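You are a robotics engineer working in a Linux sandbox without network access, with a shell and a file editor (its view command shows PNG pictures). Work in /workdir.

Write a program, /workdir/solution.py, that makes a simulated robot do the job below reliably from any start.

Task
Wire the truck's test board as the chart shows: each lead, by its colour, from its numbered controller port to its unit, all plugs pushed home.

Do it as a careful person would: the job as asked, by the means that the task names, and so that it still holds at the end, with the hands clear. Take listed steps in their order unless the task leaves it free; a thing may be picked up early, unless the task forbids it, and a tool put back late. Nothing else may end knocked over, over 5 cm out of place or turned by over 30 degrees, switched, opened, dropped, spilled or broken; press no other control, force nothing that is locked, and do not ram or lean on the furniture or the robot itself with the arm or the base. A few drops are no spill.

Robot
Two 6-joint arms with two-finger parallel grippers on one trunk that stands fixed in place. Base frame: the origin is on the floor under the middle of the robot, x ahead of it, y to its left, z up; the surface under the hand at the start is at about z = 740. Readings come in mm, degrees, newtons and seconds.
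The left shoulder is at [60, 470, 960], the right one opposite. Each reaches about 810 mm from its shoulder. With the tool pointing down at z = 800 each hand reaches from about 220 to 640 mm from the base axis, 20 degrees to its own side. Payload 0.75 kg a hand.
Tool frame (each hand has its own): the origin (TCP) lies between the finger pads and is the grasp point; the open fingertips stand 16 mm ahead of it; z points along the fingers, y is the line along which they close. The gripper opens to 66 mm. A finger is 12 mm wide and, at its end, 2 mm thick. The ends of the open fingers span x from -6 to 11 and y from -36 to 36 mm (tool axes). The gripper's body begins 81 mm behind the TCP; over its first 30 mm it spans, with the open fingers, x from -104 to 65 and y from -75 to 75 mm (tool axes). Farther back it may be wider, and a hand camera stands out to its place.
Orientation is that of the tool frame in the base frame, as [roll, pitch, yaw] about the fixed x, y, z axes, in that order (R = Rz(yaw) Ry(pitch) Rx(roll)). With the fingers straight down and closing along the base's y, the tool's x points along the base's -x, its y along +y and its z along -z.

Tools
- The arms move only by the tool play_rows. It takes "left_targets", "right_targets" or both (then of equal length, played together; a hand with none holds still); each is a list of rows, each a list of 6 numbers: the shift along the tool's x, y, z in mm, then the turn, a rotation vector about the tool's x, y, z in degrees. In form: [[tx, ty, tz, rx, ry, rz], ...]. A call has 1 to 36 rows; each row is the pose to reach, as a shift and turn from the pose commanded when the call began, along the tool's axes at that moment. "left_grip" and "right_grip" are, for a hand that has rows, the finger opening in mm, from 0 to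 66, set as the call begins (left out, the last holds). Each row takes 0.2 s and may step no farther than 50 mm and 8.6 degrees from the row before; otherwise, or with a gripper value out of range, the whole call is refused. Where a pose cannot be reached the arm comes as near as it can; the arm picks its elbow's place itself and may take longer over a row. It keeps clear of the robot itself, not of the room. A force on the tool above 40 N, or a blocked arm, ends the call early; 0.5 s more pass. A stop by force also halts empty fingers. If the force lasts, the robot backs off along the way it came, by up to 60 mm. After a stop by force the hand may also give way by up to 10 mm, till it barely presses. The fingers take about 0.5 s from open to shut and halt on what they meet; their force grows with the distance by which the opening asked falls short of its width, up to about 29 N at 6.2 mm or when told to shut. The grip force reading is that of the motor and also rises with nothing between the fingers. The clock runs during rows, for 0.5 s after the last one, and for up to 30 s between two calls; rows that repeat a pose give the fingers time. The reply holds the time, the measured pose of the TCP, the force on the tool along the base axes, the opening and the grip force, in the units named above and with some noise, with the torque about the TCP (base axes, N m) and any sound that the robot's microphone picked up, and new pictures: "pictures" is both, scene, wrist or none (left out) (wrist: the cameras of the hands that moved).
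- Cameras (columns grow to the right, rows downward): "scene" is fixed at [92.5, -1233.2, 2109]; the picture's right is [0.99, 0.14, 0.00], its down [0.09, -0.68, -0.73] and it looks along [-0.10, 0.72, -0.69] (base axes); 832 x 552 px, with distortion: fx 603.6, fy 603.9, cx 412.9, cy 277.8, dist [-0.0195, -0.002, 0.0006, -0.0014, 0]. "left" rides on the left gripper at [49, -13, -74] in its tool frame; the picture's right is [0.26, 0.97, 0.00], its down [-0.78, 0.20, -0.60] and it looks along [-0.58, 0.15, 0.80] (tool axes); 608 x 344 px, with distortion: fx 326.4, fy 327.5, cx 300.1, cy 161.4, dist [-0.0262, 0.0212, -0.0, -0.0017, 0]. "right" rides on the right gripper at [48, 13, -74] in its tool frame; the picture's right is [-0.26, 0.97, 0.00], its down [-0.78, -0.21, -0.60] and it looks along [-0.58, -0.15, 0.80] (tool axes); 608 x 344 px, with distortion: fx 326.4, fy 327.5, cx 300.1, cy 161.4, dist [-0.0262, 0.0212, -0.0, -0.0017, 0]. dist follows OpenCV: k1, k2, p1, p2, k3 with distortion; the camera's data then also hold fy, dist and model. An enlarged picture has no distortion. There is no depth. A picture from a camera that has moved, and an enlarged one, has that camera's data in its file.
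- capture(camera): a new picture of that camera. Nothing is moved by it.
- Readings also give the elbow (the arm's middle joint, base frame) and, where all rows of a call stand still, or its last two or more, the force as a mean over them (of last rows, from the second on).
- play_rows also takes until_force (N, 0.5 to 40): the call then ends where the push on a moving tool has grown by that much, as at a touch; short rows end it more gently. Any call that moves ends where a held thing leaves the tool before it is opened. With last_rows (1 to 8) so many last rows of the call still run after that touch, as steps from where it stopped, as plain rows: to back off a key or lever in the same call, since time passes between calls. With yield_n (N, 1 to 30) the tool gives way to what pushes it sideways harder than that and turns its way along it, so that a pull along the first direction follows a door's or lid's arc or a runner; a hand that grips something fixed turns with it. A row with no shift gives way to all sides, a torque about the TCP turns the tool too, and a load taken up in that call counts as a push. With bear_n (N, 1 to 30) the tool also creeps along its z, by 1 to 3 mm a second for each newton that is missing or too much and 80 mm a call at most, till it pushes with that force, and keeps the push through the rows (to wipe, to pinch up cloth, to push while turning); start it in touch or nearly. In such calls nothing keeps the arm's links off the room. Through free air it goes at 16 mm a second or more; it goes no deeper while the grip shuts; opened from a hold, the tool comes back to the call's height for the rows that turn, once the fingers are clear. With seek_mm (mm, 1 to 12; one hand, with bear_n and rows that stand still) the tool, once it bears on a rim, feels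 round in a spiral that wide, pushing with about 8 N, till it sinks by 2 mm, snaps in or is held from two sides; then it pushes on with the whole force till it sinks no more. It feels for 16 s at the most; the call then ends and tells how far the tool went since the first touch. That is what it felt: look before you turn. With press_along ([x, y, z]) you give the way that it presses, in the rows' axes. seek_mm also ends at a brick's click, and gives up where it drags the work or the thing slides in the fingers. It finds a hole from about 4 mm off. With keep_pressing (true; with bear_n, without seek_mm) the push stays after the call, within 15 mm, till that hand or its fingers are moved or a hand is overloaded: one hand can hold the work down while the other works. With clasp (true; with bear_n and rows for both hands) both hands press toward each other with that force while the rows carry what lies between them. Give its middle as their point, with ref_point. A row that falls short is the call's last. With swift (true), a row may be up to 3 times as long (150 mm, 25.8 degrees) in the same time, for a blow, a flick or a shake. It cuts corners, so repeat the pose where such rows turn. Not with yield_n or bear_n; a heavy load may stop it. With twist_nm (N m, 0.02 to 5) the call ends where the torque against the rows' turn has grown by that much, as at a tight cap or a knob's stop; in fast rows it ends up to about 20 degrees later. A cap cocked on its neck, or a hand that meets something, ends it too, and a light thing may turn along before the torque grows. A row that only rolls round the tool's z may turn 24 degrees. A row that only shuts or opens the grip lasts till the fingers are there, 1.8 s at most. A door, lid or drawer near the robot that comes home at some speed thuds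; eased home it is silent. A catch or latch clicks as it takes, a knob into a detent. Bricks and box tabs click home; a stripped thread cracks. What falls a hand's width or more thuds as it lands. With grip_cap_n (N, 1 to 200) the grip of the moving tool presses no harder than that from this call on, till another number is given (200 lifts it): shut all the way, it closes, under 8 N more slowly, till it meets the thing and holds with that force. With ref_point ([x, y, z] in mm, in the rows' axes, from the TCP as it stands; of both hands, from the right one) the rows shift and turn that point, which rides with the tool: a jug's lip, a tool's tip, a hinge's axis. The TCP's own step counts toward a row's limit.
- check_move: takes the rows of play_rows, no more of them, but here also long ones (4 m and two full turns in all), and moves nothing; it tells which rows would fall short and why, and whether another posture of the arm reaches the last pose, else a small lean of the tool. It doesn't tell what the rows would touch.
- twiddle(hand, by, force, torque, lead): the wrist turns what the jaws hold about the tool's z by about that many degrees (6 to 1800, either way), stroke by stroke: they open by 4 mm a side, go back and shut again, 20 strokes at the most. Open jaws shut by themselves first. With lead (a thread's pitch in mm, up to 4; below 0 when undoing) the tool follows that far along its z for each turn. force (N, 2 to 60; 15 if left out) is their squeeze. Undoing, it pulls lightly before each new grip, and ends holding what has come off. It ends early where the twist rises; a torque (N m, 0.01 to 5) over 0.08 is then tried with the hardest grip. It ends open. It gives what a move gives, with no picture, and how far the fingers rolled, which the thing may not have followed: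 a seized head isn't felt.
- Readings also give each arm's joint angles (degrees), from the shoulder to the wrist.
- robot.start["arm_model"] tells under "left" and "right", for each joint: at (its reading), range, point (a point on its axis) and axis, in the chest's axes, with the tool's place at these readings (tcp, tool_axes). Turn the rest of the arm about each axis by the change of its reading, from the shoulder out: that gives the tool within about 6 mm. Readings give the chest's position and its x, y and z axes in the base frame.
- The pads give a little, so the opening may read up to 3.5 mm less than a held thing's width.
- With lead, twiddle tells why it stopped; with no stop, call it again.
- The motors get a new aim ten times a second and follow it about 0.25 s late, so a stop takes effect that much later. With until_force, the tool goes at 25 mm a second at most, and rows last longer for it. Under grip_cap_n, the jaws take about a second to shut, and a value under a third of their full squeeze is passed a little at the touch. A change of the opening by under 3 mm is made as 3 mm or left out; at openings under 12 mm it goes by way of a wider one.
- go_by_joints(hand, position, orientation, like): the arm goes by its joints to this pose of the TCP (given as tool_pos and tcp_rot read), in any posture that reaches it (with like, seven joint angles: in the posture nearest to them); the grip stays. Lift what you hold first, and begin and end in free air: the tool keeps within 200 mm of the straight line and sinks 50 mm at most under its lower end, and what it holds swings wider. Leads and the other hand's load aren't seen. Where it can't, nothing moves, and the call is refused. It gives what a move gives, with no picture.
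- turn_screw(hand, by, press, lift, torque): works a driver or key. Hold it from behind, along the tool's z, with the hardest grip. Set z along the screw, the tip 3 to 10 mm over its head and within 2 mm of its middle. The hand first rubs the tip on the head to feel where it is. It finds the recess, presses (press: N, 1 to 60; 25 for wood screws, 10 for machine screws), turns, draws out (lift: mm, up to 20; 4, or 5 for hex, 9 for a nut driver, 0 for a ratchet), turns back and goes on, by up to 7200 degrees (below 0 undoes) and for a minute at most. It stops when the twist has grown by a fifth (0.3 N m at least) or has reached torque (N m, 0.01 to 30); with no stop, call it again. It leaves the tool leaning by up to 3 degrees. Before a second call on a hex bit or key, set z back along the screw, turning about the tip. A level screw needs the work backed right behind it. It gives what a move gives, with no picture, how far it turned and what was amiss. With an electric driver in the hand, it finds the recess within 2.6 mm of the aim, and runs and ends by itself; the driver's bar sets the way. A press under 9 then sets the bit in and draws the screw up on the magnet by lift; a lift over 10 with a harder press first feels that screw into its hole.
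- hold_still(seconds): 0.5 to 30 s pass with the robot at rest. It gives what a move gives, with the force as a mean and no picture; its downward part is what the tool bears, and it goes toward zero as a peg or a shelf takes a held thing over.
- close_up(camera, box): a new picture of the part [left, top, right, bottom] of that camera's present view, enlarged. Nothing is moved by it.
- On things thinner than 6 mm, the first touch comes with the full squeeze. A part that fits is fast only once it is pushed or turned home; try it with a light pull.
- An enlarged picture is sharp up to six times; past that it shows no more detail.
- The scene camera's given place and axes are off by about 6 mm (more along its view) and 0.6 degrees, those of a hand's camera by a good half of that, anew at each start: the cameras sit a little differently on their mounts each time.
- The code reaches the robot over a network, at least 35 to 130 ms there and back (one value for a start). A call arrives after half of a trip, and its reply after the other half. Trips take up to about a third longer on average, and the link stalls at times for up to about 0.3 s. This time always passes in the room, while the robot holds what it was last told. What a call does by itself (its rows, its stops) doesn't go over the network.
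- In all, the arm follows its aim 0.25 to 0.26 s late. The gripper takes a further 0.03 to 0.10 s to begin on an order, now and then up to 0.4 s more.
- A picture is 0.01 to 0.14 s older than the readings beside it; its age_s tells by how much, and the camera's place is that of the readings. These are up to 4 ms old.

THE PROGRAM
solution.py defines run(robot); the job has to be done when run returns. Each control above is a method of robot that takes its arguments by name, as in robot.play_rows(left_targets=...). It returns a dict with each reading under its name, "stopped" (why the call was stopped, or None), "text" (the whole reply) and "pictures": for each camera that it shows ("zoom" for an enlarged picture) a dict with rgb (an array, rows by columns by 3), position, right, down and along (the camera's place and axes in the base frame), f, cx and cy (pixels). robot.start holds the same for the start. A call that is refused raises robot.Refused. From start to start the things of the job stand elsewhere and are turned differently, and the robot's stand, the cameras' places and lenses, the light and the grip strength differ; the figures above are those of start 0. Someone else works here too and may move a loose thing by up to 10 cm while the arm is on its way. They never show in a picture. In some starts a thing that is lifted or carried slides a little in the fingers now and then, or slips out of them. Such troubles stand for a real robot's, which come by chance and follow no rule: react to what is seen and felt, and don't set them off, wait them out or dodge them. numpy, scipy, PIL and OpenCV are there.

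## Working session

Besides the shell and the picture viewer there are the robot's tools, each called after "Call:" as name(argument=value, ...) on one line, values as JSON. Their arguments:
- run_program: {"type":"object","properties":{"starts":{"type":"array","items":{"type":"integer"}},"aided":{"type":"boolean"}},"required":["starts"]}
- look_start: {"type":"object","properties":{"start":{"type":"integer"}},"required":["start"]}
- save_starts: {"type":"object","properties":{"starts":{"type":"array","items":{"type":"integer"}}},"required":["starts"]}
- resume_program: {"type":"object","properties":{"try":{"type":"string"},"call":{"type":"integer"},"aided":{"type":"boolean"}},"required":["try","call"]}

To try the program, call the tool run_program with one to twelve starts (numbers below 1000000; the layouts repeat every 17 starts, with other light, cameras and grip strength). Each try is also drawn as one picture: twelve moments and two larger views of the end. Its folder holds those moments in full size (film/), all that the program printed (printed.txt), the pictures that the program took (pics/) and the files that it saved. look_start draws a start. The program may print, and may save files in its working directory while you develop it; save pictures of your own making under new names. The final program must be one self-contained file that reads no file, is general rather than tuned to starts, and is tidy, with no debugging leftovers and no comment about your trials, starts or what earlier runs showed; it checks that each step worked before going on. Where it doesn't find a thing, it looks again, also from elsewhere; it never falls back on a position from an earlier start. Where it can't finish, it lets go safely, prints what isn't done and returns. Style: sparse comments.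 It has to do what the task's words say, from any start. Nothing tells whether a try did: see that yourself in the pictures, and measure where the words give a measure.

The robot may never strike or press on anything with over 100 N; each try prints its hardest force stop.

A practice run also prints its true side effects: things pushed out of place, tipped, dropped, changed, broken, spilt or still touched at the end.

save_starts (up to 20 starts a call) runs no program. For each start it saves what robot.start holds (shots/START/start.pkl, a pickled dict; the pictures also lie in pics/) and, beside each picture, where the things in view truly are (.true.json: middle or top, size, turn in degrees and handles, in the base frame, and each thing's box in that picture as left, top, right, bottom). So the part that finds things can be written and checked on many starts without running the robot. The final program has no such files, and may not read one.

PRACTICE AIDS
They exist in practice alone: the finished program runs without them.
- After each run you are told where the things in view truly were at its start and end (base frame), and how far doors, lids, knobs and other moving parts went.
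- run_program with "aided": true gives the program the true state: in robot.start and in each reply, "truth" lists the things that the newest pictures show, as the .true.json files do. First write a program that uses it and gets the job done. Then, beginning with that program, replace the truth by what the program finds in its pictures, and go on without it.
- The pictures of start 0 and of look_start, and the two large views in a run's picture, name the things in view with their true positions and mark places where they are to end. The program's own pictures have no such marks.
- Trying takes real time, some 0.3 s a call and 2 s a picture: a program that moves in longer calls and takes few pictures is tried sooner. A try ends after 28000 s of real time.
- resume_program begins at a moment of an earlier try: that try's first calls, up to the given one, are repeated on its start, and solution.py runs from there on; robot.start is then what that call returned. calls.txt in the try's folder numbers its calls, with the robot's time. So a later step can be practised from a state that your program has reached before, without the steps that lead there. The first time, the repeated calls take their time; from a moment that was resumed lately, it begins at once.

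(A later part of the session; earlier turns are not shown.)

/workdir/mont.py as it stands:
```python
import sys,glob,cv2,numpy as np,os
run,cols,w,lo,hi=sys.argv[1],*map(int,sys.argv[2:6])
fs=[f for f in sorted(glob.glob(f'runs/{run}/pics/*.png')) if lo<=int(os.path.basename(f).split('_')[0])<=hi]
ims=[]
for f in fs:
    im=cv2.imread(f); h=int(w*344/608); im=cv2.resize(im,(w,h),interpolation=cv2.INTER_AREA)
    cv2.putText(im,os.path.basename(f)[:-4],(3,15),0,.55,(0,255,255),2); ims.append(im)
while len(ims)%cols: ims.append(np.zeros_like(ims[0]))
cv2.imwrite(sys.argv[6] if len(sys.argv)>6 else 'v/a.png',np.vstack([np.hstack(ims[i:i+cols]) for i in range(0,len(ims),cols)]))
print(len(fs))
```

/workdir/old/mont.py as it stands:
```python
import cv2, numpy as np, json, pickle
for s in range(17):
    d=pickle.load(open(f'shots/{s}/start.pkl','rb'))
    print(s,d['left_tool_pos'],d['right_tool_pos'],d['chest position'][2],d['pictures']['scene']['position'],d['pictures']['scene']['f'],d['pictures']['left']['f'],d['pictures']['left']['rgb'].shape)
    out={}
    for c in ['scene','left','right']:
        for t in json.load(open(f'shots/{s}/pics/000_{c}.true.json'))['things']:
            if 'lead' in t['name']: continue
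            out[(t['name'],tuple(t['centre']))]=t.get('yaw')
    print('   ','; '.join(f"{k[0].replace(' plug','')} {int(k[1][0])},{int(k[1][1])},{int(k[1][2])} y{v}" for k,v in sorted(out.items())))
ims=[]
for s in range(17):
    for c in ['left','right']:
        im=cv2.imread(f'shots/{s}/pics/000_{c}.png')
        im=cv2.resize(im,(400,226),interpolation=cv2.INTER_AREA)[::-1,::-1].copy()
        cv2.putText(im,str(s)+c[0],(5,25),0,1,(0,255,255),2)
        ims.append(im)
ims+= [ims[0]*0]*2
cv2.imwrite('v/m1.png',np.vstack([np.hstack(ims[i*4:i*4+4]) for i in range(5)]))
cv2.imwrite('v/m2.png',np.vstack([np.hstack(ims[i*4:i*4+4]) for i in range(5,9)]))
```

Call:
run_program(starts=[87,92,93,94,98,99,100,101,108,112,139,141])

```text
start 87: the program ran to its end; ended at 894 s after 489 calls; force stops 0; side effects: none; picture: runs/043_start87/film.png
truly, at the start (base frame, mm): orange lead middle [356.0, 6.0, 743.0]; orange plug middle [344.0, 178.0, 746.0], turned -77.0 degrees; orange plug middle [370.0, -166.0, 746.0], turned -106.0 degrees; yellow lead middle [277.0, -58.0, 743.0]; yellow plug middle [255.0, 113.0, 746.0], turned -73.0 degrees; yellow plug middle [297.0, -230.0, 746.0], turned -102.0 degrees; red lead middle [374.0, 64.0, 743.0]; red plug middle [370.0, 237.0, 746.0], turned -35.0 degrees; red plug middle [378.0, -109.0, 746.0], turned -131.0 degrees; blue lead middle [339.0, -66.0, 743.0]; blue plug middle [341.0, 107.0, 746.0], turned -71.0 degrees; blue plug middle [334.0, -239.0, 746.0], turned -109.0 degrees; test board middle [494.0, 33.0, 768.0], turned -91.0 degrees; printed battery cover middle [380.0, 360.0, 749.0], turned -85.0 degrees; spares box right side middle [414.0, 437.0, 741.0], turned to -0.0 degrees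 (shut 90.0, open 0.0); spares box right back ear middle [502.0, 437.0, 741.0], turned to 0.0 degrees (shut 90.0, open 0.0)
truly, at the end (base frame, mm): orange lead middle [475.0, 135.0, 853.0]; orange plug middle [471.0, 249.0, 784.0], turned 17.0 degrees; orange plug middle [475.0, 16.0, 787.0], turned -165.0 degrees; yellow lead middle [475.0, 162.0, 864.0]; yellow plug middle [469.0, 164.0, 785.0], turned -15.0 degrees; yellow plug middle [477.0, 87.0, 787.0], turned -144.0 degrees; red lead middle [491.0, -60.0, 867.0]; red plug middle [474.0, -20.0, 786.0], turned -15.0 degrees; red plug middle [462.0, -96.0, 784.0], turned -169.0 degrees; blue lead middle [451.0, -74.0, 827.0]; blue plug middle [459.0, -181.0, 785.0], turned 11.0 degrees; blue plug middle [475.0, 52.0, 786.0], turned -163.0 degrees; spares box right front ear middle [325.0, 437.0, 741.0], turned to -0.0 degrees (shut 90.0, open 0.0); printed battery cover middle [380.0, 360.0, 749.0], turned -85.0 degrees; spares box wall top middle [295.0, 550.0, 741.0], turned to -0.0 degrees (shut 90.0, open 0.0); spares box front wall middle [325.0, 550.0, 741.0], turned to -0.0 degrees (shut 90.0, open 0.0)
truly, parts that move: spares box right side turns from 90 (shut) to 0 (open) degrees: -0 at the start, -0 to -0 on the way, -0 at the end; spares box right back ear turns from 90 (shut) to 0 (open) degrees: 0 at the start, 0 to 0 on the way, 0 at the end; spares box right front ear turns from 90 (shut) to 0 (open) degrees: -0 at the start, -0 to -0 on the way, -0 at the end; spares box front wall turns from 90 (shut) to 0 (open) degrees: -0 at the start, -0 to -0 on the way, -0 at the end; spares box inner wall turns from 90 (shut) to 0 (open) degrees: -0 at the start, -0 to -0 on the way, -0 at the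 end; spares box wall top turns from 90 (shut) to 0 (open) degrees: -0 at the start, -0 to -0 on the way, -0 at the end

start 92: the program ran to its end; ended at 912 s after 482 calls; force stops 0; side effects: none; picture: runs/043_start92/film.png
truly, at the start (base frame, mm): orange lead middle [264.0, 136.0, 743.0]; orange plug middle [285.0, -35.0, 746.0], turned -88.0 degrees; yellow lead middle [266.0, 16.0, 743.0]; yellow plug middle [279.0, -156.0, 746.0], turned -131.0 degrees; red lead middle [345.0, 161.0, 743.0]; red plug middle [328.0, 333.0, 746.0], turned -60.0 degrees; red plug middle [360.0, -11.0, 746.0], turned -113.0 degrees; blue lead middle [405.0, 25.0, 743.0]; blue plug middle [409.0, 198.0, 746.0], turned -73.0 degrees; blue plug middle [399.0, -147.0, 746.0], turned -108.0 degrees; test board middle [528.0, 91.0, 768.0], turned -85.0 degrees; printed battery cover middle [380.0, 460.0, 749.0], turned -85.0 degrees; spares box right side middle [414.0, 537.0, 741.0], turned to -0.0 degrees (shut 90.0, open 0.0); spares box right back ear middle [502.0, 537.0, 741.0], turned to 0.0 degrees (shut 90.0, open 0.0); spares box right front ear middle [325.0, 537.0, 741.0], turned to -0.0 degrees (shut 90.0, open 0.0); spares box right lid wing middle [592.0, 548.0, 741.0], turned to 0.0 degrees (shut 90.0, open 0.0)
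truly, at the end (base frame, mm): orange lead middle [511.0, 197.0, 846.0]; orange plug middle [482.0, 303.0, 785.0], turned 90.0 degrees; orange plug middle [512.0, 72.0, 787.0], turned 170.0 degrees; yellow lead middle [473.0, 227.0, 819.0]; yellow plug middle [505.0, 144.0, 787.0], turned 82.0 degrees; yellow plug middle [489.0, 219.0, 785.0], turned 171.0 degrees; red lead middle [524.0, -14.0, 875.0]; red plug middle [515.0, 36.0, 787.0], turned -12.0 degrees; red plug middle [511.0, -41.0, 785.0], turned -159.0 degrees; blue lead middle [518.0, -13.0, 852.0]; blue plug middle [508.0, 108.0, 787.0], turned -12.0 degrees; blue plug middle [517.0, -125.0, 785.0], turned -176.0 degrees; trailer wheel middle [465.0, -506.0, 790.0], turned -90.0 degrees; printed battery cover middle [380.0, 460.0, 749.0], turned -85.0 degrees; spares box right front ear middle [325.0, 537.0, 741.0], turned to -0.0 degrees (shut 90.0, open 0.0); spares box right side middle [414.0, 537.0, 741.0], turned to -0.0 degrees (shut 90.0, open 0.0)
truly, parts that move: spares box right side turns from 90 (shut) to 0 (open) degrees: -0 at the start, -0 to -0 on the way, -0 at the end; spares box right back ear turns from 90 (shut) to 0 (open) degrees: 0 at the start, 0 to 0 on the way, 0 at the end; spares box right front ear turns from 90 (shut) to 0 (open) degrees: -0 at the start, -0 to -0 on the way, -0 at the end; spares box right lid wing turns from 90 (shut) to 0 (open) degrees: 0 at the start, 0 to 0 on the way, 0 at the end; spares box front wall turns from 90 (shut) to 0 (open) degrees: -0 at the start, -0 to -0 on the way, -0 at the end; spares box inner wall turns from 90 (shut) to 0 (open) degrees: -0 at the start, -0 to -0 on the way, -0 at the end

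start 93: the program ran to its end; ended at 978 s after 533 calls; force stops 0; side effects: none; picture: runs/043_start93/film.png
truly, at the start (base frame, mm): orange lead middle [282.0, 63.0, 743.0]; orange plug middle [255.0, 233.0, 746.0], turned -73.0 degrees; orange plug middle [317.0, -105.0, 746.0], turned -87.0 degrees; yellow lead middle [252.0, -8.0, 743.0]; yellow plug middle [265.0, -181.0, 746.0], turned -104.0 degrees; red lead middle [366.0, 75.0, 743.0]; red plug middle [353.0, 247.0, 746.0], turned -61.0 degrees; red plug middle [378.0, -97.0, 746.0], turned -114.0 degrees; blue lead middle [294.0, -12.0, 744.0]; blue plug middle [310.0, -182.0, 746.0], turned -131.0 degrees; test board middle [505.0, 72.0, 768.0], turned -85.0 degrees; printed battery cover middle [380.0, 410.0, 749.0], turned -85.0 degrees; spares box right front ear middle [325.0, 487.0, 741.0], turned to -0.0 degrees (shut 90.0, open 0.0); spares box right side middle [414.0, 487.0, 741.0], turned to -0.0 degrees (shut 90.0, open 0.0); spares box right back ear middle [502.0, 487.0, 741.0], turned to 0.0 degrees (shut 90.0, open 0.0)
truly, at the end (base frame, mm): orange lead middle [481.0, 176.0, 850.0]; orange plug middle [458.0, 284.0, 784.0], turned 16.0 degrees; orange plug middle [488.0, 53.0, 786.0], turned 171.0 degrees; yellow lead middle [482.0, 129.0, 861.0]; yellow plug middle [466.0, 200.0, 785.0], turned 3.0 degrees; yellow plug middle [482.0, 125.0, 787.0], turned 81.0 degrees; red lead middle [508.0, -27.0, 874.0]; red plug middle [488.0, -60.0, 785.0], turned -159.0 degrees; blue lead middle [498.0, -22.0, 851.0]; blue plug middle [486.0, 89.0, 787.0], turned 80.0 degrees; blue plug middle [496.0, -144.0, 784.0], turned -161.0 degrees; trailer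 wheel middle [465.0, -556.0, 790.0], turned -90.0 degrees; spares box front wall middle [325.0, 600.0, 741.0], turned to -0.0 degrees (shut 90.0, open 0.0); spares box inner wall middle [266.0, 600.0, 741.0], turned to -0.0 degrees (shut 90.0, open 0.0); spares box middle [414.0, 600.0, 741.0], turned -90.0 degrees; wheel cradle middle [465.0, -585.0, 751.0], turned -90.0 degrees
truly, parts that move: spares box right front ear turns from 90 (shut) to 0 (open) degrees: -0 at the start, -0 to -0 on the way, -0 at the end; spares box right side turns from 90 (shut) to 0 (open) degrees: -0 at the start, -0 to -0 on the way, -0 at the end; spares box right back ear turns from 90 (shut) to 0 (open) degrees: 0 at the start, 0 to 0 on the way, 0 at the end; spares box front wall turns from 90 (shut) to 0 (open) degrees: -0 at the start, -0 to -0 on the way, -0 at the end; spares box wall top turns from 90 (shut) to 0 (open) degrees: -0 at the start, -0 to -0 on the way, -0 at the end; spares box inner wall turns from 90 (shut) to 0 (open) degrees: -0 at the start, -0 to -0 on the way, -0 at the end

start 94: the program ran to its end; ended at 901 s after 493 calls; force stops 0; side effects: none; picture: runs/043_start94/film.png
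truly, at the start (base frame, mm): orange lead middle [354.0, -1.0, 743.0]; orange plug middle [344.0, 172.0, 746.0], turned -38.0 degrees; orange plug middle [370.0, -173.0, 746.0], turned -171.0 degrees; yellow lead middle [324.0, -73.0, 743.0]; yellow plug middle [282.0, 95.0, 746.0], turned -62.0 degrees; yellow plug middle [363.0, -241.0, 746.0], turned -109.0 degrees; red lead middle [396.0, -78.0, 743.0]; red plug middle [377.0, 94.0, 746.0], turned -9.0 degrees; red plug middle [412.0, -250.0, 746.0], turned -160.0 degrees; blue lead middle [417.0, -142.0, 743.0]; blue plug middle [401.0, 30.0, 746.0], turned -56.0 degrees; blue plug middle [438.0, -314.0, 746.0], turned -103.0 degrees; printed battery cover middle [430.0, 260.0, 749.0], turned -85.0 degrees; test board middle [571.0, -86.0, 768.0], turned -85.0 degrees; spares box right front ear middle [375.0, 337.0, 741.0], turned to -0.0 degrees (shut 90.0, open 0.0)
truly, at the end (base frame, mm): orange lead middle [536.0, 3.0, 852.0]; orange plug middle [523.0, 125.0, 785.0], turned -8.0 degrees; orange plug middle [551.0, -107.0, 787.0], turned 109.0 degrees; yellow lead middle [548.0, 35.0, 866.0]; yellow plug middle [530.0, 40.0, 785.0], turned 81.0 degrees; yellow plug middle [546.0, -35.0, 787.0], turned -164.0 degrees; red lead middle [574.0, -191.0, 872.0]; red plug middle [555.0, -143.0, 787.0], turned 18.0 degrees; red plug middle [551.0, -220.0, 785.0], turned -172.0 degrees; blue lead middle [550.0, -194.0, 845.0]; blue plug middle [557.0, -304.0, 785.0], turned -7.0 degrees; blue plug middle [549.0, -71.0, 787.0], turned -161.0 degrees; spares box inner wall middle [316.0, 450.0, 741.0], turned to -0.0 degrees (shut 90.0, open 0.0); spares box wall top middle [345.0, 450.0, 741.0], turned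 to -0.0 degrees (shut 90.0, open 0.0); spares box front wall middle [374.0, 450.0, 741.0], turned to -0.0 degrees (shut 90.0, open 0.0); spares box left front ear middle [375.0, 563.0, 741.0], turned to -0.0 degrees (shut 90.0, open 0.0)
truly, parts that move: spares box right front ear turns from 90 (shut) to 0 (open) degrees: -0 at the start, -0 to -0 on the way, -0 at the end; spares box right side turns from 90 (shut) to 0 (open) degrees: -0 at the start, -0 to -0 on the way, -0 at the end; spares box wall top turns from 90 (shut) to 0 (open) degrees: -0 at the start, -0 to -0 on the way, -0 at the end; spares box right back ear turns from 90 (shut) to 0 (open) degrees: 0 at the start, 0 to 0 on the way, 0 at the end; spares box inner wall turns from 90 (shut) to 0 (open) degrees: -0 at the start, -0 to -0 on the way, -0 at the end; spares box front wall turns from 90 (shut) to 0 (open) degrees: -0 at the start, -0 to -0 on the way, -0 at the end; spares box left front ear turns from 90 (shut) to 0 (open) degrees: -0 at the start, -0 to -0 on the way, -0 at the end

start 98: the program ran to its end; ended at 5513 s after 2455 calls; force stops 0; side effects: none; picture: runs/043_start98/film.png
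truly, at the start (base frame, mm): orange lead middle [253.0, 130.0, 743.0]; orange plug middle [237.0, 302.0, 746.0], turned -75.0 degrees; yellow lead middle [280.0, 57.0, 743.0]; yellow plug middle [265.0, 229.0, 746.0], turned -75.0 degrees; red lead middle [378.0, 159.0, 743.0]; red plug middle [385.0, 332.0, 746.0], turned -68.0 degrees; blue lead middle [350.0, 18.0, 743.0]; blue plug middle [331.0, 190.0, 746.0], turned -64.0 degrees; blue plug middle [368.0, -154.0, 746.0], turned -101.0 degrees; printed battery cover middle [380.0, 410.0, 749.0], turned -85.0 degrees; test board middle [522.0, 38.0, 768.0], turned -91.0 degrees; spares box right side middle [414.0, 487.0, 741.0], turned to -0.0 degrees (shut 90.0, open 0.0); spares box right front ear middle [325.0, 487.0, 741.0], turned to -0.0 degrees (shut 90.0, open 0.0); spares box right back ear middle [502.0, 487.0, 741.0], turned to 0.0 degrees (shut 90.0, open 0.0); leaf spring middle [580.0, -424.0, 767.0], turned -90.0 degrees; spares box right lid wing middle [592.0, 497.0, 741.0], turned to 0.0 degrees (shut 90.0, open 0.0)
truly, at the end (base frame, mm): orange lead middle [506.0, 145.0, 849.0]; orange plug middle [495.0, 253.0, 785.0], turned 85.0 degrees; orange plug middle [503.0, 20.0, 786.0], turned 163.0 degrees; yellow lead middle [321.0, 14.0, 747.0]; yellow plug middle [330.0, 98.0, 746.0], turned 14.0 degrees; yellow plug middle [286.0, 60.0, 747.0], turned 87.0 degrees; red lead middle [540.0, -62.0, 847.0]; red plug middle [503.0, -16.0, 787.0], turned -14.0 degrees; red plug middle [492.0, -92.0, 785.0], turned -162.0 degrees; blue lead middle [504.0, -64.0, 848.0]; blue plug middle [504.0, 56.0, 787.0], turned 115.0 degrees; blue plug middle [492.0, -177.0, 785.0], turned -179.0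 degrees; printed battery cover middle [380.0, 410.0, 749.0], turned -85.0 degrees; spares box right front ear middle [325.0, 487.0, 741.0], turned to -0.0 degrees (shut 90.0, open 0.0); trailer wheel middle [465.0, -556.0, 790.0], turned -90.0 degrees; spares box right side middle [414.0, 487.0, 741.0], turned to -0.0 degrees (shut 90.0, open 0.0)
truly, parts that move: spares box right side turns from 90 (shut) to 0 (open) degrees: -0 at the start, -0 to -0 on the way, -0 at the end; spares box right front ear turns from 90 (shut) to 0 (open) degrees: -0 at the start, -0 to -0 on the way, -0 at the end; spares box right back ear turns from 90 (shut) to 0 (open) degrees: 0 at the start, 0 to 0 on the way, 0 at the end; spares box right lid wing turns from 90 (shut) to 0 (open) degrees: 0 at the start, 0 to 0 on the way, 0 at the end; spares box front wall turns from 90 (shut) to 0 (open) degrees: -0 at the start, -0 to -0 on the way, -0 at the end; spares box wall top turns from 90 (shut) to 0 (open) degrees: -0 at the start, -0 to -0 on the way, -0 at the end; spares box inner wall turns from 90 (shut) to 0 (open) degrees: -0 at the start, -0 to -0 on the way, -0 at the end
Not done: the yellow lead is not home in port 1
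Not done: the yellow lead is not home in the green unit

start 99: the program ran to its end; ended at 873 s after 485 calls; force stops 0; side effects: none; picture: runs/043_start99/film.png
truly, at the start (base frame, mm): orange lead middle [280.0, 51.0, 743.0]; orange plug middle [246.0, 221.0, 746.0], turned -71.0 degrees; orange plug middle [310.0, -119.0, 746.0], turned -105.0 degrees; yellow lead middle [288.0, -135.0, 743.0]; yellow plug middle [268.0, 37.0, 746.0], turned -71.0 degrees; red lead middle [335.0, -15.0, 743.0]; red plug middle [341.0, 158.0, 746.0], turned -37.0 degrees; red plug middle [326.0, -187.0, 746.0], turned -138.0 degrees; blue lead middle [352.0, -76.0, 743.0]; blue plug middle [333.0, 95.0, 746.0], turned -82.0 degrees; blue plug middle [367.0, -248.0, 746.0], turned -95.0 degrees; test board middle [517.0, -7.0, 768.0], turned -82.0 degrees; printed battery cover middle [380.0, 310.0, 749.0], turned -85.0 degrees; spares box right front ear middle [325.0, 387.0, 741.0], turned to -0.0 degrees (shut 90.0, open 0.0); leaf spring middle [580.0, -524.0, 767.0], turned -90.0 degrees; wiring chart middle [789.0, -62.0, 873.0], turned -91.0 degrees
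truly, at the end (base frame, mm): orange lead middle [484.0, 95.0, 852.0]; orange plug middle [461.0, 202.0, 785.0], turned 82.0 degrees; orange plug middle [502.0, -27.0, 786.0], turned -159.0 degrees; yellow lead middle [485.0, 108.0, 871.0]; yellow plug middle [472.0, 119.0, 785.0], turned -9.0 degrees; yellow plug middle [492.0, 44.0, 787.0], turned -160.0 degrees; red lead middle [511.0, -144.0, 837.0]; red plug middle [506.0, -63.0, 787.0], turned -20.0 degrees; red plug middle [506.0, -140.0, 785.0], turned -171.0 degrees; blue lead middle [514.0, -102.0, 852.0]; blue plug middle [497.0, 8.0, 786.0], turned 109.0 degrees; blue plug middle [518.0, -224.0, 785.0], turned 177.0 degrees; spares box front wall middle [324.0, 500.0, 741.0], turned to -0.0 degrees (shut 90.0, open 0.0); spares box wall top middle [295.0, 500.0, 741.0], turned to -0.0 degrees (shut 90.0, open 0.0); spares box right front ear middle [325.0, 387.0, 741.0], turned to -0.0 degrees (shut 90.0, open 0.0); spares box inner wall middle [266.0, 500.0, 741.0], turned to -0.0 degrees (shut 90.0, open 0.0)
truly, parts that move: spares box right front ear turns from 90 (shut) to 0 (open) degrees: -0 at the start, -0 to -0 on the way, -0 at the end; spares box right side turns from 90 (shut) to 0 (open) degrees: -0 at the start, -0 to -0 on the way, -0 at the end; spares box right back ear turns from 90 (shut) to 0 (open) degrees: 0 at the start, 0 to 0 on the way, 0 at the end; spares box front wall turns from 90 (shut) to 0 (open) degrees: -0 at the start, -0 to -0 on the way, -0 at the end; spares box wall top turns from 90 (shut) to 0 (open) degrees: -0 at the start, -0 to -0 on the way, -0 at the end; spares box inner wall turns from 90 (shut) to 0 (open) degrees: -0 at the start, -0 to -0 on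 the way, -0 at the end

start 100: the program ran to its end; ended at 1191 s after 652 calls; force stops 0; side effects: none; picture: runs/043_start100/film.png
truly, at the start (base frame, mm): orange lead middle [334.0, 215.0, 743.0]; orange plug middle [349.0, 387.0, 746.0], turned -86.0 degrees; orange plug middle [316.0, 43.0, 746.0], turned -114.0 degrees; yellow lead middle [280.0, 140.0, 743.0]; yellow plug middle [271.0, 313.0, 746.0], turned -77.0 degrees; yellow plug middle [288.0, -32.0, 746.0], turned -106.0 degrees; red lead middle [382.0, 196.0, 743.0]; red plug middle [385.0, 369.0, 746.0], turned -67.0 degrees; red plug middle [377.0, 24.0, 746.0], turned -119.0 degrees; blue lead middle [360.0, 93.0, 743.0]; blue plug middle [350.0, 266.0, 746.0], turned -71.0 degrees; blue plug middle [367.0, -79.0, 746.0], turned -104.0 degrees; printed battery cover middle [380.0, 460.0, 749.0], turned -85.0 degrees; test board middle [494.0, 126.0, 768.0], turned -87.0 degrees; spares box right side middle [414.0, 537.0, 741.0], turned to -0.0 degrees (shut 90.0, open 0.0); spares box right back ear middle [502.0, 537.0, 741.0], turned to 0.0 degrees (shut 90.0, open 0.0)
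truly, at the end (base frame, mm): orange lead middle [466.0, 207.0, 805.0]; orange plug middle [477.0, 108.0, 787.0], turned -13.0 degrees; orange plug middle [456.0, 339.0, 784.0], turned -146.0 degrees; yellow lead middle [491.0, 244.0, 865.0]; yellow plug middle [460.0, 255.0, 784.0], turned 3.0 degrees; yellow plug middle [474.0, 179.0, 787.0], turned 167.0 degrees; red lead middle [500.0, -3.0, 830.0]; red plug middle [473.0, -5.0, 785.0], turned -13.0 degrees; red plug middle [479.0, 71.0, 787.0], turned -102.0 degrees; blue lead middle [483.0, 26.0, 854.0]; blue plug middle [474.0, 143.0, 788.0], turned -10.0 degrees; blue plug middle [476.0, -90.0, 785.0], turned -162.0 degrees; printed battery cover middle [380.0, 460.0, 749.0], turned -85.0 degrees; trailer wheel middle [465.0, -506.0, 790.0], turned -90.0 degrees; spares box right front ear middle [325.0, 537.0, 741.0], turned to -0.0 degrees (shut 90.0, open 0.0); spares box right side middle [414.0, 537.0, 741.0], turned to -0.0 degrees (shut 90.0, open 0.0)
truly, parts that move: spares box right side turns from 90 (shut) to 0 (open) degrees: -0 at the start, -0 to -0 on the way, -0 at the end; spares box right back ear turns from 90 (shut) to 0 (open) degrees: 0 at the start, 0 to 0 on the way, 0 at the end; spares box right front ear turns from 90 (shut) to 0 (open) degrees: -0 at the start, -0 to -0 on the way, -0 at the end; spares box wall top turns from 90 (shut) to 0 (open) degrees: -0 at the start, -0 to -0 on the way, -0 at the end
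Not done: the blue lead is not home in port 2

start 101: the program ran to its end; ended at 888 s after 502 calls; force stops 0; side effects: none; picture: runs/043_start101/film.png
truly, at the start (base frame, mm): orange lead middle [292.0, 40.0, 743.0]; orange plug middle [293.0, 213.0, 746.0], turned -80.0 degrees; orange plug middle [290.0, -132.0, 746.0], turned -110.0 degrees; yellow lead middle [253.0, 17.0, 743.0]; yellow plug middle [245.0, 189.0, 746.0], turned -78.0 degrees; yellow plug middle [259.0, -156.0, 746.0], turned -107.0 degrees; red lead middle [368.0, 1.0, 743.0]; red plug middle [377.0, 173.0, 746.0], turned -69.0 degrees; red plug middle [356.0, -172.0, 746.0], turned -122.0 degrees; blue lead middle [323.0, -117.0, 743.0]; blue plug middle [337.0, 55.0, 746.0], turned -76.0 degrees; blue plug middle [307.0, -289.0, 746.0], turned -112.0 degrees; test board middle [512.0, -61.0, 768.0], turned -97.0 degrees; printed battery cover middle [380.0, 310.0, 749.0], turned -85.0 degrees
truly, at the end (base frame, mm): orange lead middle [509.0, 46.0, 850.0]; orange plug middle [510.0, 156.0, 785.0], turned 79.0 degrees; orange plug middle [493.0, -77.0, 786.0], turned -173.0 degrees; yellow lead middle [503.0, 62.0, 869.0]; yellow plug middle [500.0, 72.0, 784.0], turned 66.0 degrees; yellow plug middle [501.0, -5.0, 786.0], turned -172.0 degrees; red lead middle [495.0, -127.0, 869.0]; red plug middle [488.0, -112.0, 786.0], turned 98.0 degrees; red plug middle [470.0, -187.0, 785.0], turned -174.0 degrees; blue lead middle [460.0, -164.0, 824.0]; blue plug middle [460.0, -271.0, 784.0], turned -8.0 degrees; spares box front wall middle [324.0, 500.0, 741.0], turned to -0.0 degrees (shut 90.0, open 0.0); spares box wall top middle [295.0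, 500.0, 741.0], turned to -0.0 degrees (shut 90.0, open 0.0); spares box right front ear middle [325.0, 387.0, 741.0], turned to -0.0 degrees (shut 90.0, open 0.0); spares box inner wall middle [266.0, 500.0, 741.0], turned to -0.0 degrees (shut 90.0, open 0.0); spares box middle [414.0, 500.0, 741.0], turned -90.0 degrees
truly, parts that move: spares box right front ear turns from 90 (shut) to 0 (open) degrees: -0 at the start, -0 to -0 on the way, -0 at the end; spares box right side turns from 90 (shut) to 0 (open) degrees: -0 at the start, -0 to -0 on the way, -0 at the end; spares box right back ear turns from 90 (shut) to 0 (open) degrees: 0 at the start, 0 to 0 on the way, 0 at the end; spares box right lid wing turns from 90 (shut) to 0 (open) degrees: 0 at the start, 0 to 0 on the way, 0 at the end; spares box front wall turns from 90 (shut) to 0 (open) degrees: -0 at the start, -0 to -0 on the way, -0 at the end; spares box inner wall turns from 90 (shut) to 0 (open) degrees: -0 at the start, -0 to -0 on the way, -0 at the end; spares box wall top turns from 90 (shut) to 0 (open) degrees: -0 at the start, -0 to -0 on the way, -0 at the end

start 108: the program ran to its end; ended at 899 s after 487 calls; force stops 0; side effects: none; picture: runs/043_start108/film.png
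truly, at the start (base frame, mm): orange lead middle [297.0, 43.0, 743.0]; orange plug middle [305.0, -130.0, 746.0], turned 96.0 degrees; yellow lead middle [317.0, 111.0, 743.0]; yellow plug middle [314.0, -62.0, 746.0], turned 145.0 degrees; red lead middle [387.0, 57.0, 743.0]; red plug middle [386.0, 230.0, 746.0], turned -65.0 degrees; red plug middle [385.0, -115.0, 746.0], turned -119.0 degrees; blue lead middle [342.0, 21.0, 743.0]; blue plug middle [331.0, 193.0, 746.0], turned -69.0 degrees; blue plug middle [353.0, -152.0, 746.0], turned -108.0 degrees; printed battery cover middle [380.0, 410.0, 749.0], turned -85.0 degrees; test board middle [515.0, 54.0, 768.0], turned -83.0 degrees; spares box right side middle [414.0, 487.0, 741.0], turned to -0.0 degrees (shut 90.0, open 0.0); spares box right front ear middle [325.0, 487.0, 741.0], turned to -0.0 degrees (shut 90.0, open 0.0); spares box right back ear middle [502.0, 487.0, 741.0], turned to 0.0 degrees (shut 90.0, open 0.0)
truly, at the end (base frame, mm): orange lead middle [468.0, 159.0, 823.0]; orange plug middle [498.0, 33.0, 786.0], turned -6.0 degrees; orange plug middle [462.0, 263.0, 785.0], turned -163.0 degrees; yellow lead middle [499.0, 123.0, 871.0]; yellow plug middle [471.0, 179.0, 785.0], turned -5.0 degrees; yellow plug middle [490.0, 104.0, 787.0], turned 172.0 degrees; red lead middle [535.0, -50.0, 866.0]; red plug middle [502.0, -3.0, 786.0], turned -9.0 degrees; red plug middle [501.0, -80.0, 785.0], turned -163.0 degrees; blue lead middle [516.0, -52.0, 849.0]; blue plug middle [494.0, 68.0, 786.0], turned -9.0 degrees; blue plug middle [511.0, -164.0, 785.0], turned 99.0 degrees; spares box right front ear middle [325.0, 487.0, 741.0], turned to -0.0 degrees (shut 90.0,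 open 0.0); printed battery cover middle [380.0, 410.0, 749.0], turned -85.0 degrees; trailer wheel middle [465.0, -556.0, 790.0], turned -90.0 degrees; spares box right side middle [414.0, 487.0, 741.0], turned to -0.0 degrees (shut 90.0, open 0.0)
truly, parts that move: spares box right side turns from 90 (shut) to 0 (open) degrees: -0 at the start, -0 to -0 on the way, -0 at the end; spares box right front ear turns from 90 (shut) to 0 (open) degrees: -0 at the start, -0 to -0 on the way, -0 at the end; spares box right back ear turns from 90 (shut) to 0 (open) degrees: 0 at the start, 0 to 0 on the way, 0 at the end; spares box front wall turns from 90 (shut) to 0 (open) degrees: -0 at the start, -0 to -0 on the way, -0 at the end; spares box inner wall turns from 90 (shut) to 0 (open) degrees: -0 at the start, -0 to -0 on the way, -0 at the end

start 112: the program ran to its end; ended at 964 s after 538 calls; force stops 0; side effects: none; picture: runs/043_start112/film.png
truly, at the start (base frame, mm): orange lead middle [440.0, -21.0, 743.0]; orange plug middle [456.0, 151.0, 746.0], turned 101.0 degrees; orange plug middle [420.0, -192.0, 746.0], turned -112.0 degrees; yellow lead middle [277.0, -39.0, 743.0]; yellow plug middle [277.0, 134.0, 746.0], turned -80.0 degrees; red lead middle [454.0, 100.0, 744.0]; red plug middle [442.0, 272.0, 746.0], turned 155.0 degrees; red plug middle [475.0, -72.0, 746.0], turned 39.0 degrees; blue lead middle [419.0, -84.0, 744.0]; blue plug middle [467.0, 82.0, 746.0], turned -106.0 degrees; blue plug middle [383.0, -252.0, 746.0], turned -174.0 degrees; printed battery cover middle [430.0, 360.0, 749.0], turned -85.0 degrees; spares box right front ear middle [375.0, 437.0, 741.0], turned to -0.0 degrees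 (shut 90.0, open 0.0); test board middle [578.0, 14.0, 768.0], turned -93.0 degrees; spares box right side middle [464.0, 437.0, 741.0], turned to -0.0 degrees (shut 90.0, open 0.0); spares box right back ear middle [552.0, 437.0, 741.0], turned to 0.0 degrees (shut 90.0, open 0.0)
truly, at the end (base frame, mm): orange lead middle [557.0, 114.0, 852.0]; orange plug middle [560.0, 230.0, 784.0], turned 85.0 degrees; orange plug middle [559.0, -3.0, 787.0], turned -168.0 degrees; yellow lead middle [573.0, 140.0, 865.0]; yellow plug middle [556.0, 145.0, 785.0], turned 73.0 degrees; yellow plug middle [563.0, 68.0, 787.0], turned -147.0 degrees; red lead middle [588.0, -72.0, 844.0]; red plug middle [557.0, -39.0, 786.0], turned -29.0 degrees; red plug middle [543.0, -115.0, 785.0], turned -170.0 degrees; blue lead middle [550.0, -96.0, 812.0]; blue plug middle [540.0, -199.0, 785.0], turned 9.0 degrees; blue plug middle [561.0, 32.0, 787.0], turned -159.0 degrees; spares box right front ear middle [375.0, 437.0, 741.0], turned to -0.0 degrees (shut 90.0, open 0.0); spares box inner wall middle [316.0, 550.0, 741.0], turned to -0.0 degrees (shut 90.0, open 0.0); spares box wall top middle [345.0, 550.0, 741.0], turned to -0.0 degrees (shut 90.0, open 0.0); spares box front wall middle [375.0, 550.0, 741.0], turned to -0.0 degrees (shut 90.0, open 0.0)
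truly, parts that move: spares box right front ear turns from 90 (shut) to 0 (open) degrees: -0 at the start, -0 to -0 on the way, -0 at the end; spares box right side turns from 90 (shut) to 0 (open) degrees: -0 at the start, -0 to -0 on the way, -0 at the end; spares box right back ear turns from 90 (shut) to 0 (open) degrees: 0 at the start, 0 to 0 on the way, 0 at the end; spares box right lid wing turns from 90 (shut) to 0 (open) degrees: 0 at the start, 0 to 0 on the way, 0 at the end; spares box inner wall turns from 90 (shut) to 0 (open) degrees: -0 at the start, -0 to -0 on the way, -0 at the end; spares box wall top turns from 90 (shut) to 0 (open) degrees: -0 at the start, -0 to -0 on the way, -0 at the end; spares box front wall turns from 90 (shut) to 0 (open) degrees: -0 at the start, -0 to -0 on the way, -0 at the end

start 139: the program ran to its end; ended at 1499 s after 802 calls; force stops 1, the hardest at 40 N; side effects: none; picture: runs/043_start139/film.png
truly, at the start (base frame, mm): orange lead middle [343.0, 144.0, 743.0]; orange plug middle [333.0, 316.0, 746.0], turned -77.0 degrees; orange plug middle [352.0, -29.0, 746.0], turned -106.0 degrees; yellow lead middle [325.0, -37.0, 743.0]; yellow plug middle [349.0, -208.0, 746.0], turned -101.0 degrees; red lead middle [408.0, 74.0, 743.0]; red plug middle [371.0, 241.0, 746.0], turned -38.0 degrees; red plug middle [450.0, -93.0, 746.0], turned -80.0 degrees; blue lead middle [419.0, -77.0, 743.0]; blue plug middle [452.0, 92.0, 746.0], turned -83.0 degrees; blue plug middle [384.0, -246.0, 746.0], turned -111.0 degrees; test board middle [555.0, 52.0, 768.0], turned -89.0 degrees; printed battery cover middle [430.0, 360.0, 749.0], turned -85.0 degrees; spares box right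 front ear middle [375.0, 437.0, 741.0], turned to -0.0 degrees (shut 90.0, open 0.0); spares box right side middle [464.0, 437.0, 741.0], turned to -0.0 degrees (shut 90.0, open 0.0)
truly, at the end (base frame, mm): orange lead middle [543.0, 157.0, 849.0]; orange plug middle [524.0, 266.0, 784.0], turned 9.0 degrees; orange plug middle [537.0, 34.0, 787.0], turned 165.0 degrees; yellow lead middle [515.0, 92.0, 816.0]; yellow plug middle [536.0, 105.0, 787.0], turned -11.0 degrees; yellow plug middle [525.0, 181.0, 785.0], turned 88.0 degrees; red lead middle [546.0, 10.0, 816.0]; red plug middle [528.0, -78.0, 785.0], turned 53.0 degrees; red plug middle [537.0, -2.0, 787.0], turned 163.0 degrees; blue lead middle [479.0, -39.0, 787.0]; blue plug middle [536.0, 70.0, 787.0], turned -15.0 degrees; blue plug middle [367.0, -152.0, 746.0], turned 126.0 degrees; spares box right front ear middle [375.0, 437.0, 741.0], turned to -0.0 degrees (shut 90.0, open 0.0); spares box inner wall middle [316.0, 550.0, 741.0], turned to -0.0 degrees (shut 90.0, open 0.0); spares box wall top middle [345.0, 550.0, 741.0], turned to -0.0 degrees (shut 90.0, open 0.0); spares box front wall middle [375.0, 550.0, 741.0], turned to -0.0 degrees (shut 90.0, open 0.0)
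truly, parts that move: spares box right front ear turns from 90 (shut) to 0 (open) degrees: -0 at the start, -0 to -0 on the way, -0 at the end; spares box right side turns from 90 (shut) to 0 (open) degrees: -0 at the start, -0 to -0 on the way, -0 at the end; spares box right back ear turns from 90 (shut) to 0 (open) degrees: 0 at the start, 0 to 0 on the way, 0 at the end; spares box inner wall turns from 90 (shut) to 0 (open) degrees: -0 at the start, -0 to -0 on the way, -0 at the end; spares box wall top turns from 90 (shut) to 0 (open) degrees: -0 at the start, -0 to -0 on the way, -0 at the end; spares box front wall turns from 90 (shut) to 0 (open) degrees: -0 at the start, -0 to -0 on the way, -0 at the end
Not done: the blue lead is not home in the purple unit

start 141: the program ran to its end; ended at 1150 s after 616 calls; force stops 0; side effects: none; picture: runs/043_start141/film.png
truly, at the start (base frame, mm): orange lead middle [325.0, 30.0, 743.0]; orange plug middle [336.0, 203.0, 746.0], turned -80.0 degrees; orange plug middle [311.0, -142.0, 746.0], turned -95.0 degrees; yellow lead middle [314.0, -46.0, 743.0]; yellow plug middle [311.0, 127.0, 746.0], turned -73.0 degrees; yellow plug middle [314.0, -218.0, 746.0], turned -103.0 degrees; red lead middle [397.0, 10.0, 743.0]; red plug middle [383.0, 182.0, 746.0], turned -61.0 degrees; red plug middle [409.0, -162.0, 746.0], turned -114.0 degrees; blue lead middle [387.0, -119.0, 743.0]; blue plug middle [366.0, 52.0, 746.0], turned -63.0 degrees; blue plug middle [407.0, -291.0, 746.0], turned -101.0 degrees; test board middle [558.0, -62.0, 768.0], turned -92.0 degrees; leaf spring middle [630.0, -524.0, 767.0], turned -90.0 degrees; printed battery cover middle [430.0, 310.0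, 749.0], turned -85.0 degrees; spring rest middle [630.0, -550.0, 752.0], turned -90.0 degrees
truly, at the end (base frame, mm): orange lead middle [541.0, 41.0, 841.0]; orange plug middle [536.0, 153.0, 785.0], turned 84.0 degrees; orange plug middle [538.0, -81.0, 787.0], turned -167.0 degrees; yellow lead middle [552.0, 54.0, 855.0]; yellow plug middle [533.0, 68.0, 785.0], turned -106.0 degrees; yellow plug middle [540.0, -9.0, 786.0], turned 102.0 degrees; red lead middle [534.0, -102.0, 820.0]; red plug middle [524.0, -192.0, 785.0], turned 101.0 degrees; red plug middle [537.0, -116.0, 787.0], turned -166.0 degrees; blue lead middle [535.0, -172.0, 824.0]; blue plug middle [521.0, -276.0, 785.0], turned -2.0 degrees; blue plug middle [539.0, -45.0, 787.0], turned -80.0 degrees; spares box inner wall middle [316.0, 500.0, 741.0], turned to -0.0 degrees (shut 90.0, open 0.0); spares box front wall middle [375.0, 500.0, 741.0], turned to -0.0 degrees (shut 90.0, open 0.0); spares box right front ear middle [375.0, 387.0, 741.0], turned to -0.0 degrees (shut 90.0, open 0.0); spares box middle [464.0, 500.0, 741.0], turned -90.0 degrees
truly, parts that move: spares box right front ear turns from 90 (shut) to 0 (open) degrees: -0 at the start, -0 to -0 on the way, -0 at the end; spares box right side turns from 90 (shut) to 0 (open) degrees: -0 at the start, -0 to -0 on the way, -0 at the end; spares box right back ear turns from 90 (shut) to 0 (open) degrees: 0 at the start, 0 to 0 on the way, 0 at the end; spares box right lid wing turns from 90 (shut) to 0 (open) degrees: 0 at the start, 0 to 0 on the way, 0 at the end; spares box front wall turns from 90 (shut) to 0 (open) degrees: -0 at the start, -0 to -0 on the way, -0 at the end; spares box inner wall turns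 from 90 (shut) to 0 (open) degrees: -0 at the start, -0 to -0 on the way, -0 at the end; spares box wall top turns from 90 (shut) to 0 (open) degrees: -0 at the start, -0 to -0 on the way, -0 at the end
```

```bash
cd /workdir && for s in 98 100 139; do ls runs/043_start$s/pics/*.png | wc -l; done; ls runs/043_start98/pics/*.png | sed 's/.*\///; s/.png//' | sed -n 100,260p | tr '\n' ' '
```

```text
849
156
212
1157_zoom 1158_zoom 1159_zoom 1162_left 1166_right 1169_right 1173_left 1176_left 117_left 1180_right 1182_right 1184_right 1188_left 1191_left 1193_left 1197_right 1199_right 1203_left 1205_left 1210_zoom 1212_zoom 1217_zoom 121_left 1220_zoom 1223_zoom 1224_left 1226_zoom 1227_left 1229_zoom 1230_left 1240_right 1241_zoom 1242_zoom 1243_zoom 1246_right 1250_left 1251_zoom 1252_zoom 1253_zoom 1257_left 1261_right 1264_right 1268_left 126_right 1271_left 1275_right 1277_right 1279_right 1283_left 1285_left 1287_left 1291_right 1293_right 1297_left 1299_left 129_right 1304_zoom 1306_zoom 1311_zoom 1315_zoom 1318_zoom 1319_left 1321_zoom 1322_left 1324_zoom 1325_left 1334_right 1335_zoom 1336_zoom 1337_zoom 1340_right 1344_left 1345_zoom 1346_zoom 1347_zoom 134_left 1350_left 1354_right 1357_right 1361_left 1364_left 1368_right 136_left 1370_right 1372_right 1376_left 1378_left 1381_left 1385_right 1387_right 1391_left 1393_left 1398_zoom 139_left 1400_zoom 1405_zoom 1408_zoom 1411_zoom 1412_left 1414_zoom 1415_left 1417_zoom 1418_left 1427_right 1428_zoom 1429_zoom 1430_zoom 1433_right 1437_left 1438_zoom 1439_zoom 143_right 1440_zoom 1443_left 1447_right 1451_right 1455_left 1458_left 1462_right 1464_right 1466_right 146_right 1470_left 1472_left 1474_left 1478_right 1480_right 1484_left 1486_left 148_right 1491_zoom 1493_zoom 1498_zoom 1501_zoom 1504_zoom 1508_zoom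 1528_zoom 152_left 1533_zoom 1535_right 1538_zoom 1540_zoom 1545_zoom 1548_zoom 1551_zoom 1555_zoom 155_left 1574_zoom 1579_right 1580_zoom 1581_zoom 1582_zoom 1585_right 1589_left 1590_zoom 1591_zoom 1592_zoom 1595_left 1599_right 159_right 1602_right 
```

View /workdir/runs/043_start98/film.png

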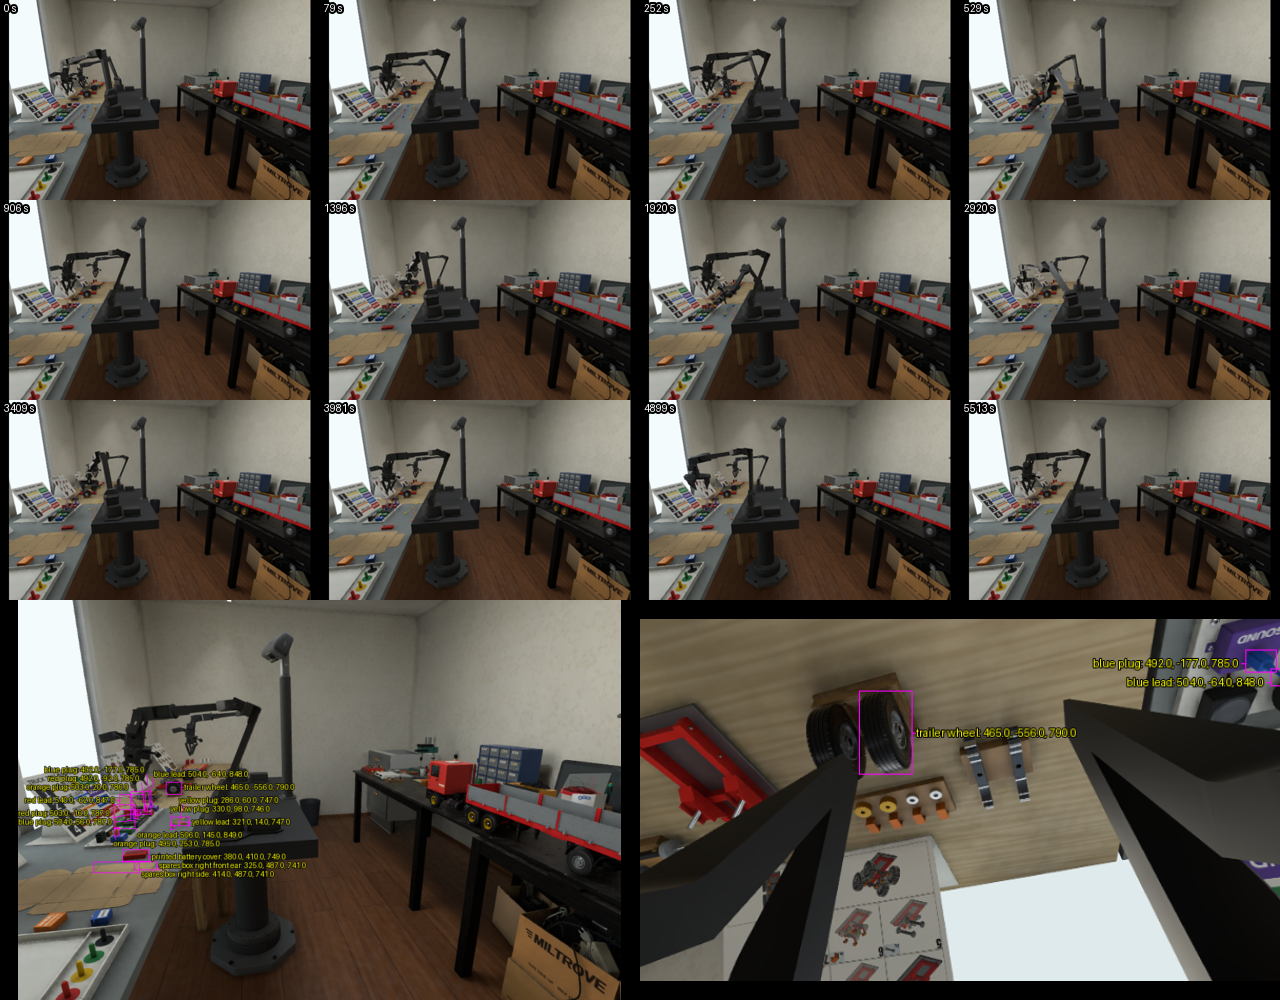

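```bash
cd /workdir && python mont.py 043_start98 4 460 1205 1231 v/a.png; python mont.py 043_start98 4 460 1490 1556 v/b.png
```

```text
11
15
```

View /workdir/v/a.png

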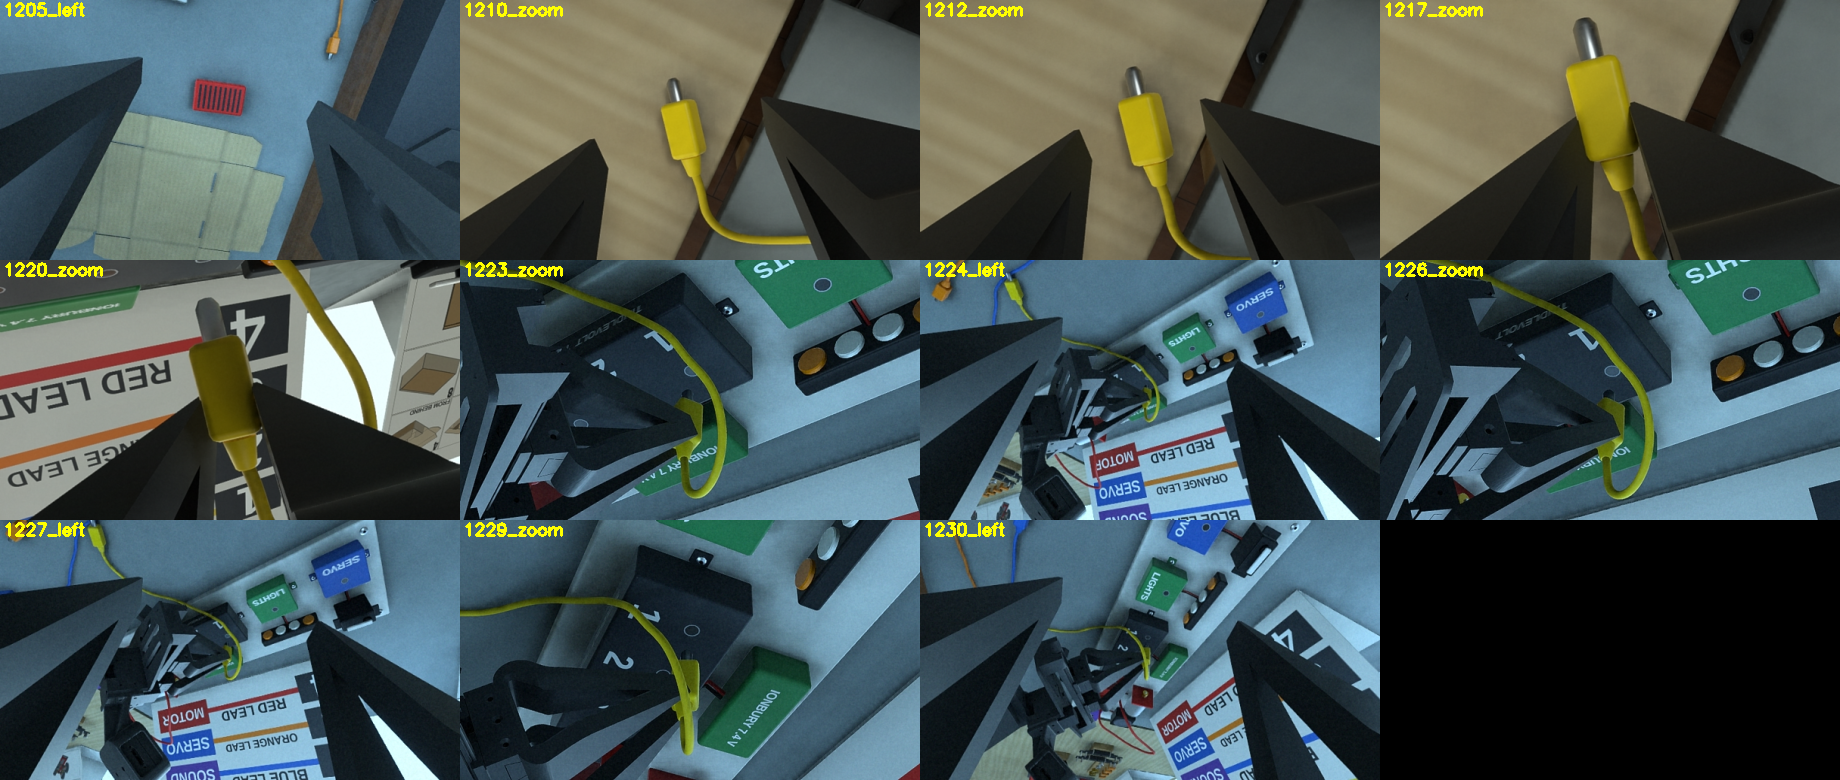

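```bash
cd /workdir && ls runs/043_start100/pics/*.png | sed 's/.*\///; s/.png//' | sort -n | tail -62 | tr '\n' ' '; echo; ls runs/043_start139/pics/*.png | sed 's/.*\///; s/.png//' | sort -n | tail -110 | tr '\n' ' '; grep -n -i -E "stop|force" runs/043_start139/calls.txt | head
```

```text
343_zoom 363_zoom 368_left 371_zoom 373_zoom 378_zoom 382_zoom 385_zoom 389_zoom 399_zoom 409_zoom 413_zoom 415_zoom 419_zoom 430_zoom 449_zoom 455_left 458_left 462_zoom 464_zoom 469_zoom 472_zoom 476_zoom 480_zoom 501_zoom 506_zoom 508_zoom 512_zoom 526_zoom 528_zoom 532_zoom 549_zoom 551_zoom 555_zoom 572_zoom 574_zoom 576_left 581_zoom 583_zoom 588_zoom 591_zoom 594_zoom 598_zoom 617_zoom 622_zoom 624_zoom 626_zoom 628_zoom 633_zoom 635_zoom 639_zoom 652_zoom 654_zoom 658_zoom 675_zoom 677_zoom 681_zoom 698_zoom 700_zoom 702_zoom 704_zoom 706_zoom 
396_zoom 402_left 407_zoom 409_zoom 420_right 426_zoom 428_zoom 433_zoom 436_zoom 439_zoom 443_zoom 461_zoom 466_left 470_left 474_right 477_right 481_zoom 483_zoom 488_zoom 494_right 497_right 500_zoom 502_zoom 507_zoom 513_right 517_right 522_zoom 524_zoom 529_zoom 532_zoom 535_zoom 539_zoom 559_zoom 564_zoom 566_left 572_zoom 574_zoom 579_zoom 584_right 587_zoom 589_zoom 594_zoom 599_right 602_zoom 604_zoom 610_zoom 615_right 618_zoom 620_zoom 625_zoom 630_right 633_zoom 635_zoom 640_zoom 645_right 649_zoom 651_zoom 654_right 657_zoom 659_zoom 664_zoom 669_right 672_zoom 675_right 678_zoom 680_zoom 692_right 695_zoom 697_zoom 702_zoom 707_right 710_zoom 712_zoom 717_zoom 722_right 725_zoom 728_zoom 733_zoom 738_right 741_zoom 743_zoom 748_zoom 753_right 756_zoom 758_zoom 763_zoom 768_right 772_zoom 774_zoom 779_zoom 784_right 787_zoom 789_zoom 794_zoom 799_right 802_zoom 804_zoom 809_zoom 814_right 818_zoom 820_zoom 827_zoom 832_right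 835_zoom 837_zoom 842_zoom 847_right 850_zoom 852_zoom 857_zoom 
```

```bash
cd /workdir && python mont.py 043_start100 6 320 455 706 v/a.png; python mont.py 043_start139 6 320 566 725 v/b.png
```

```text
46
42
```

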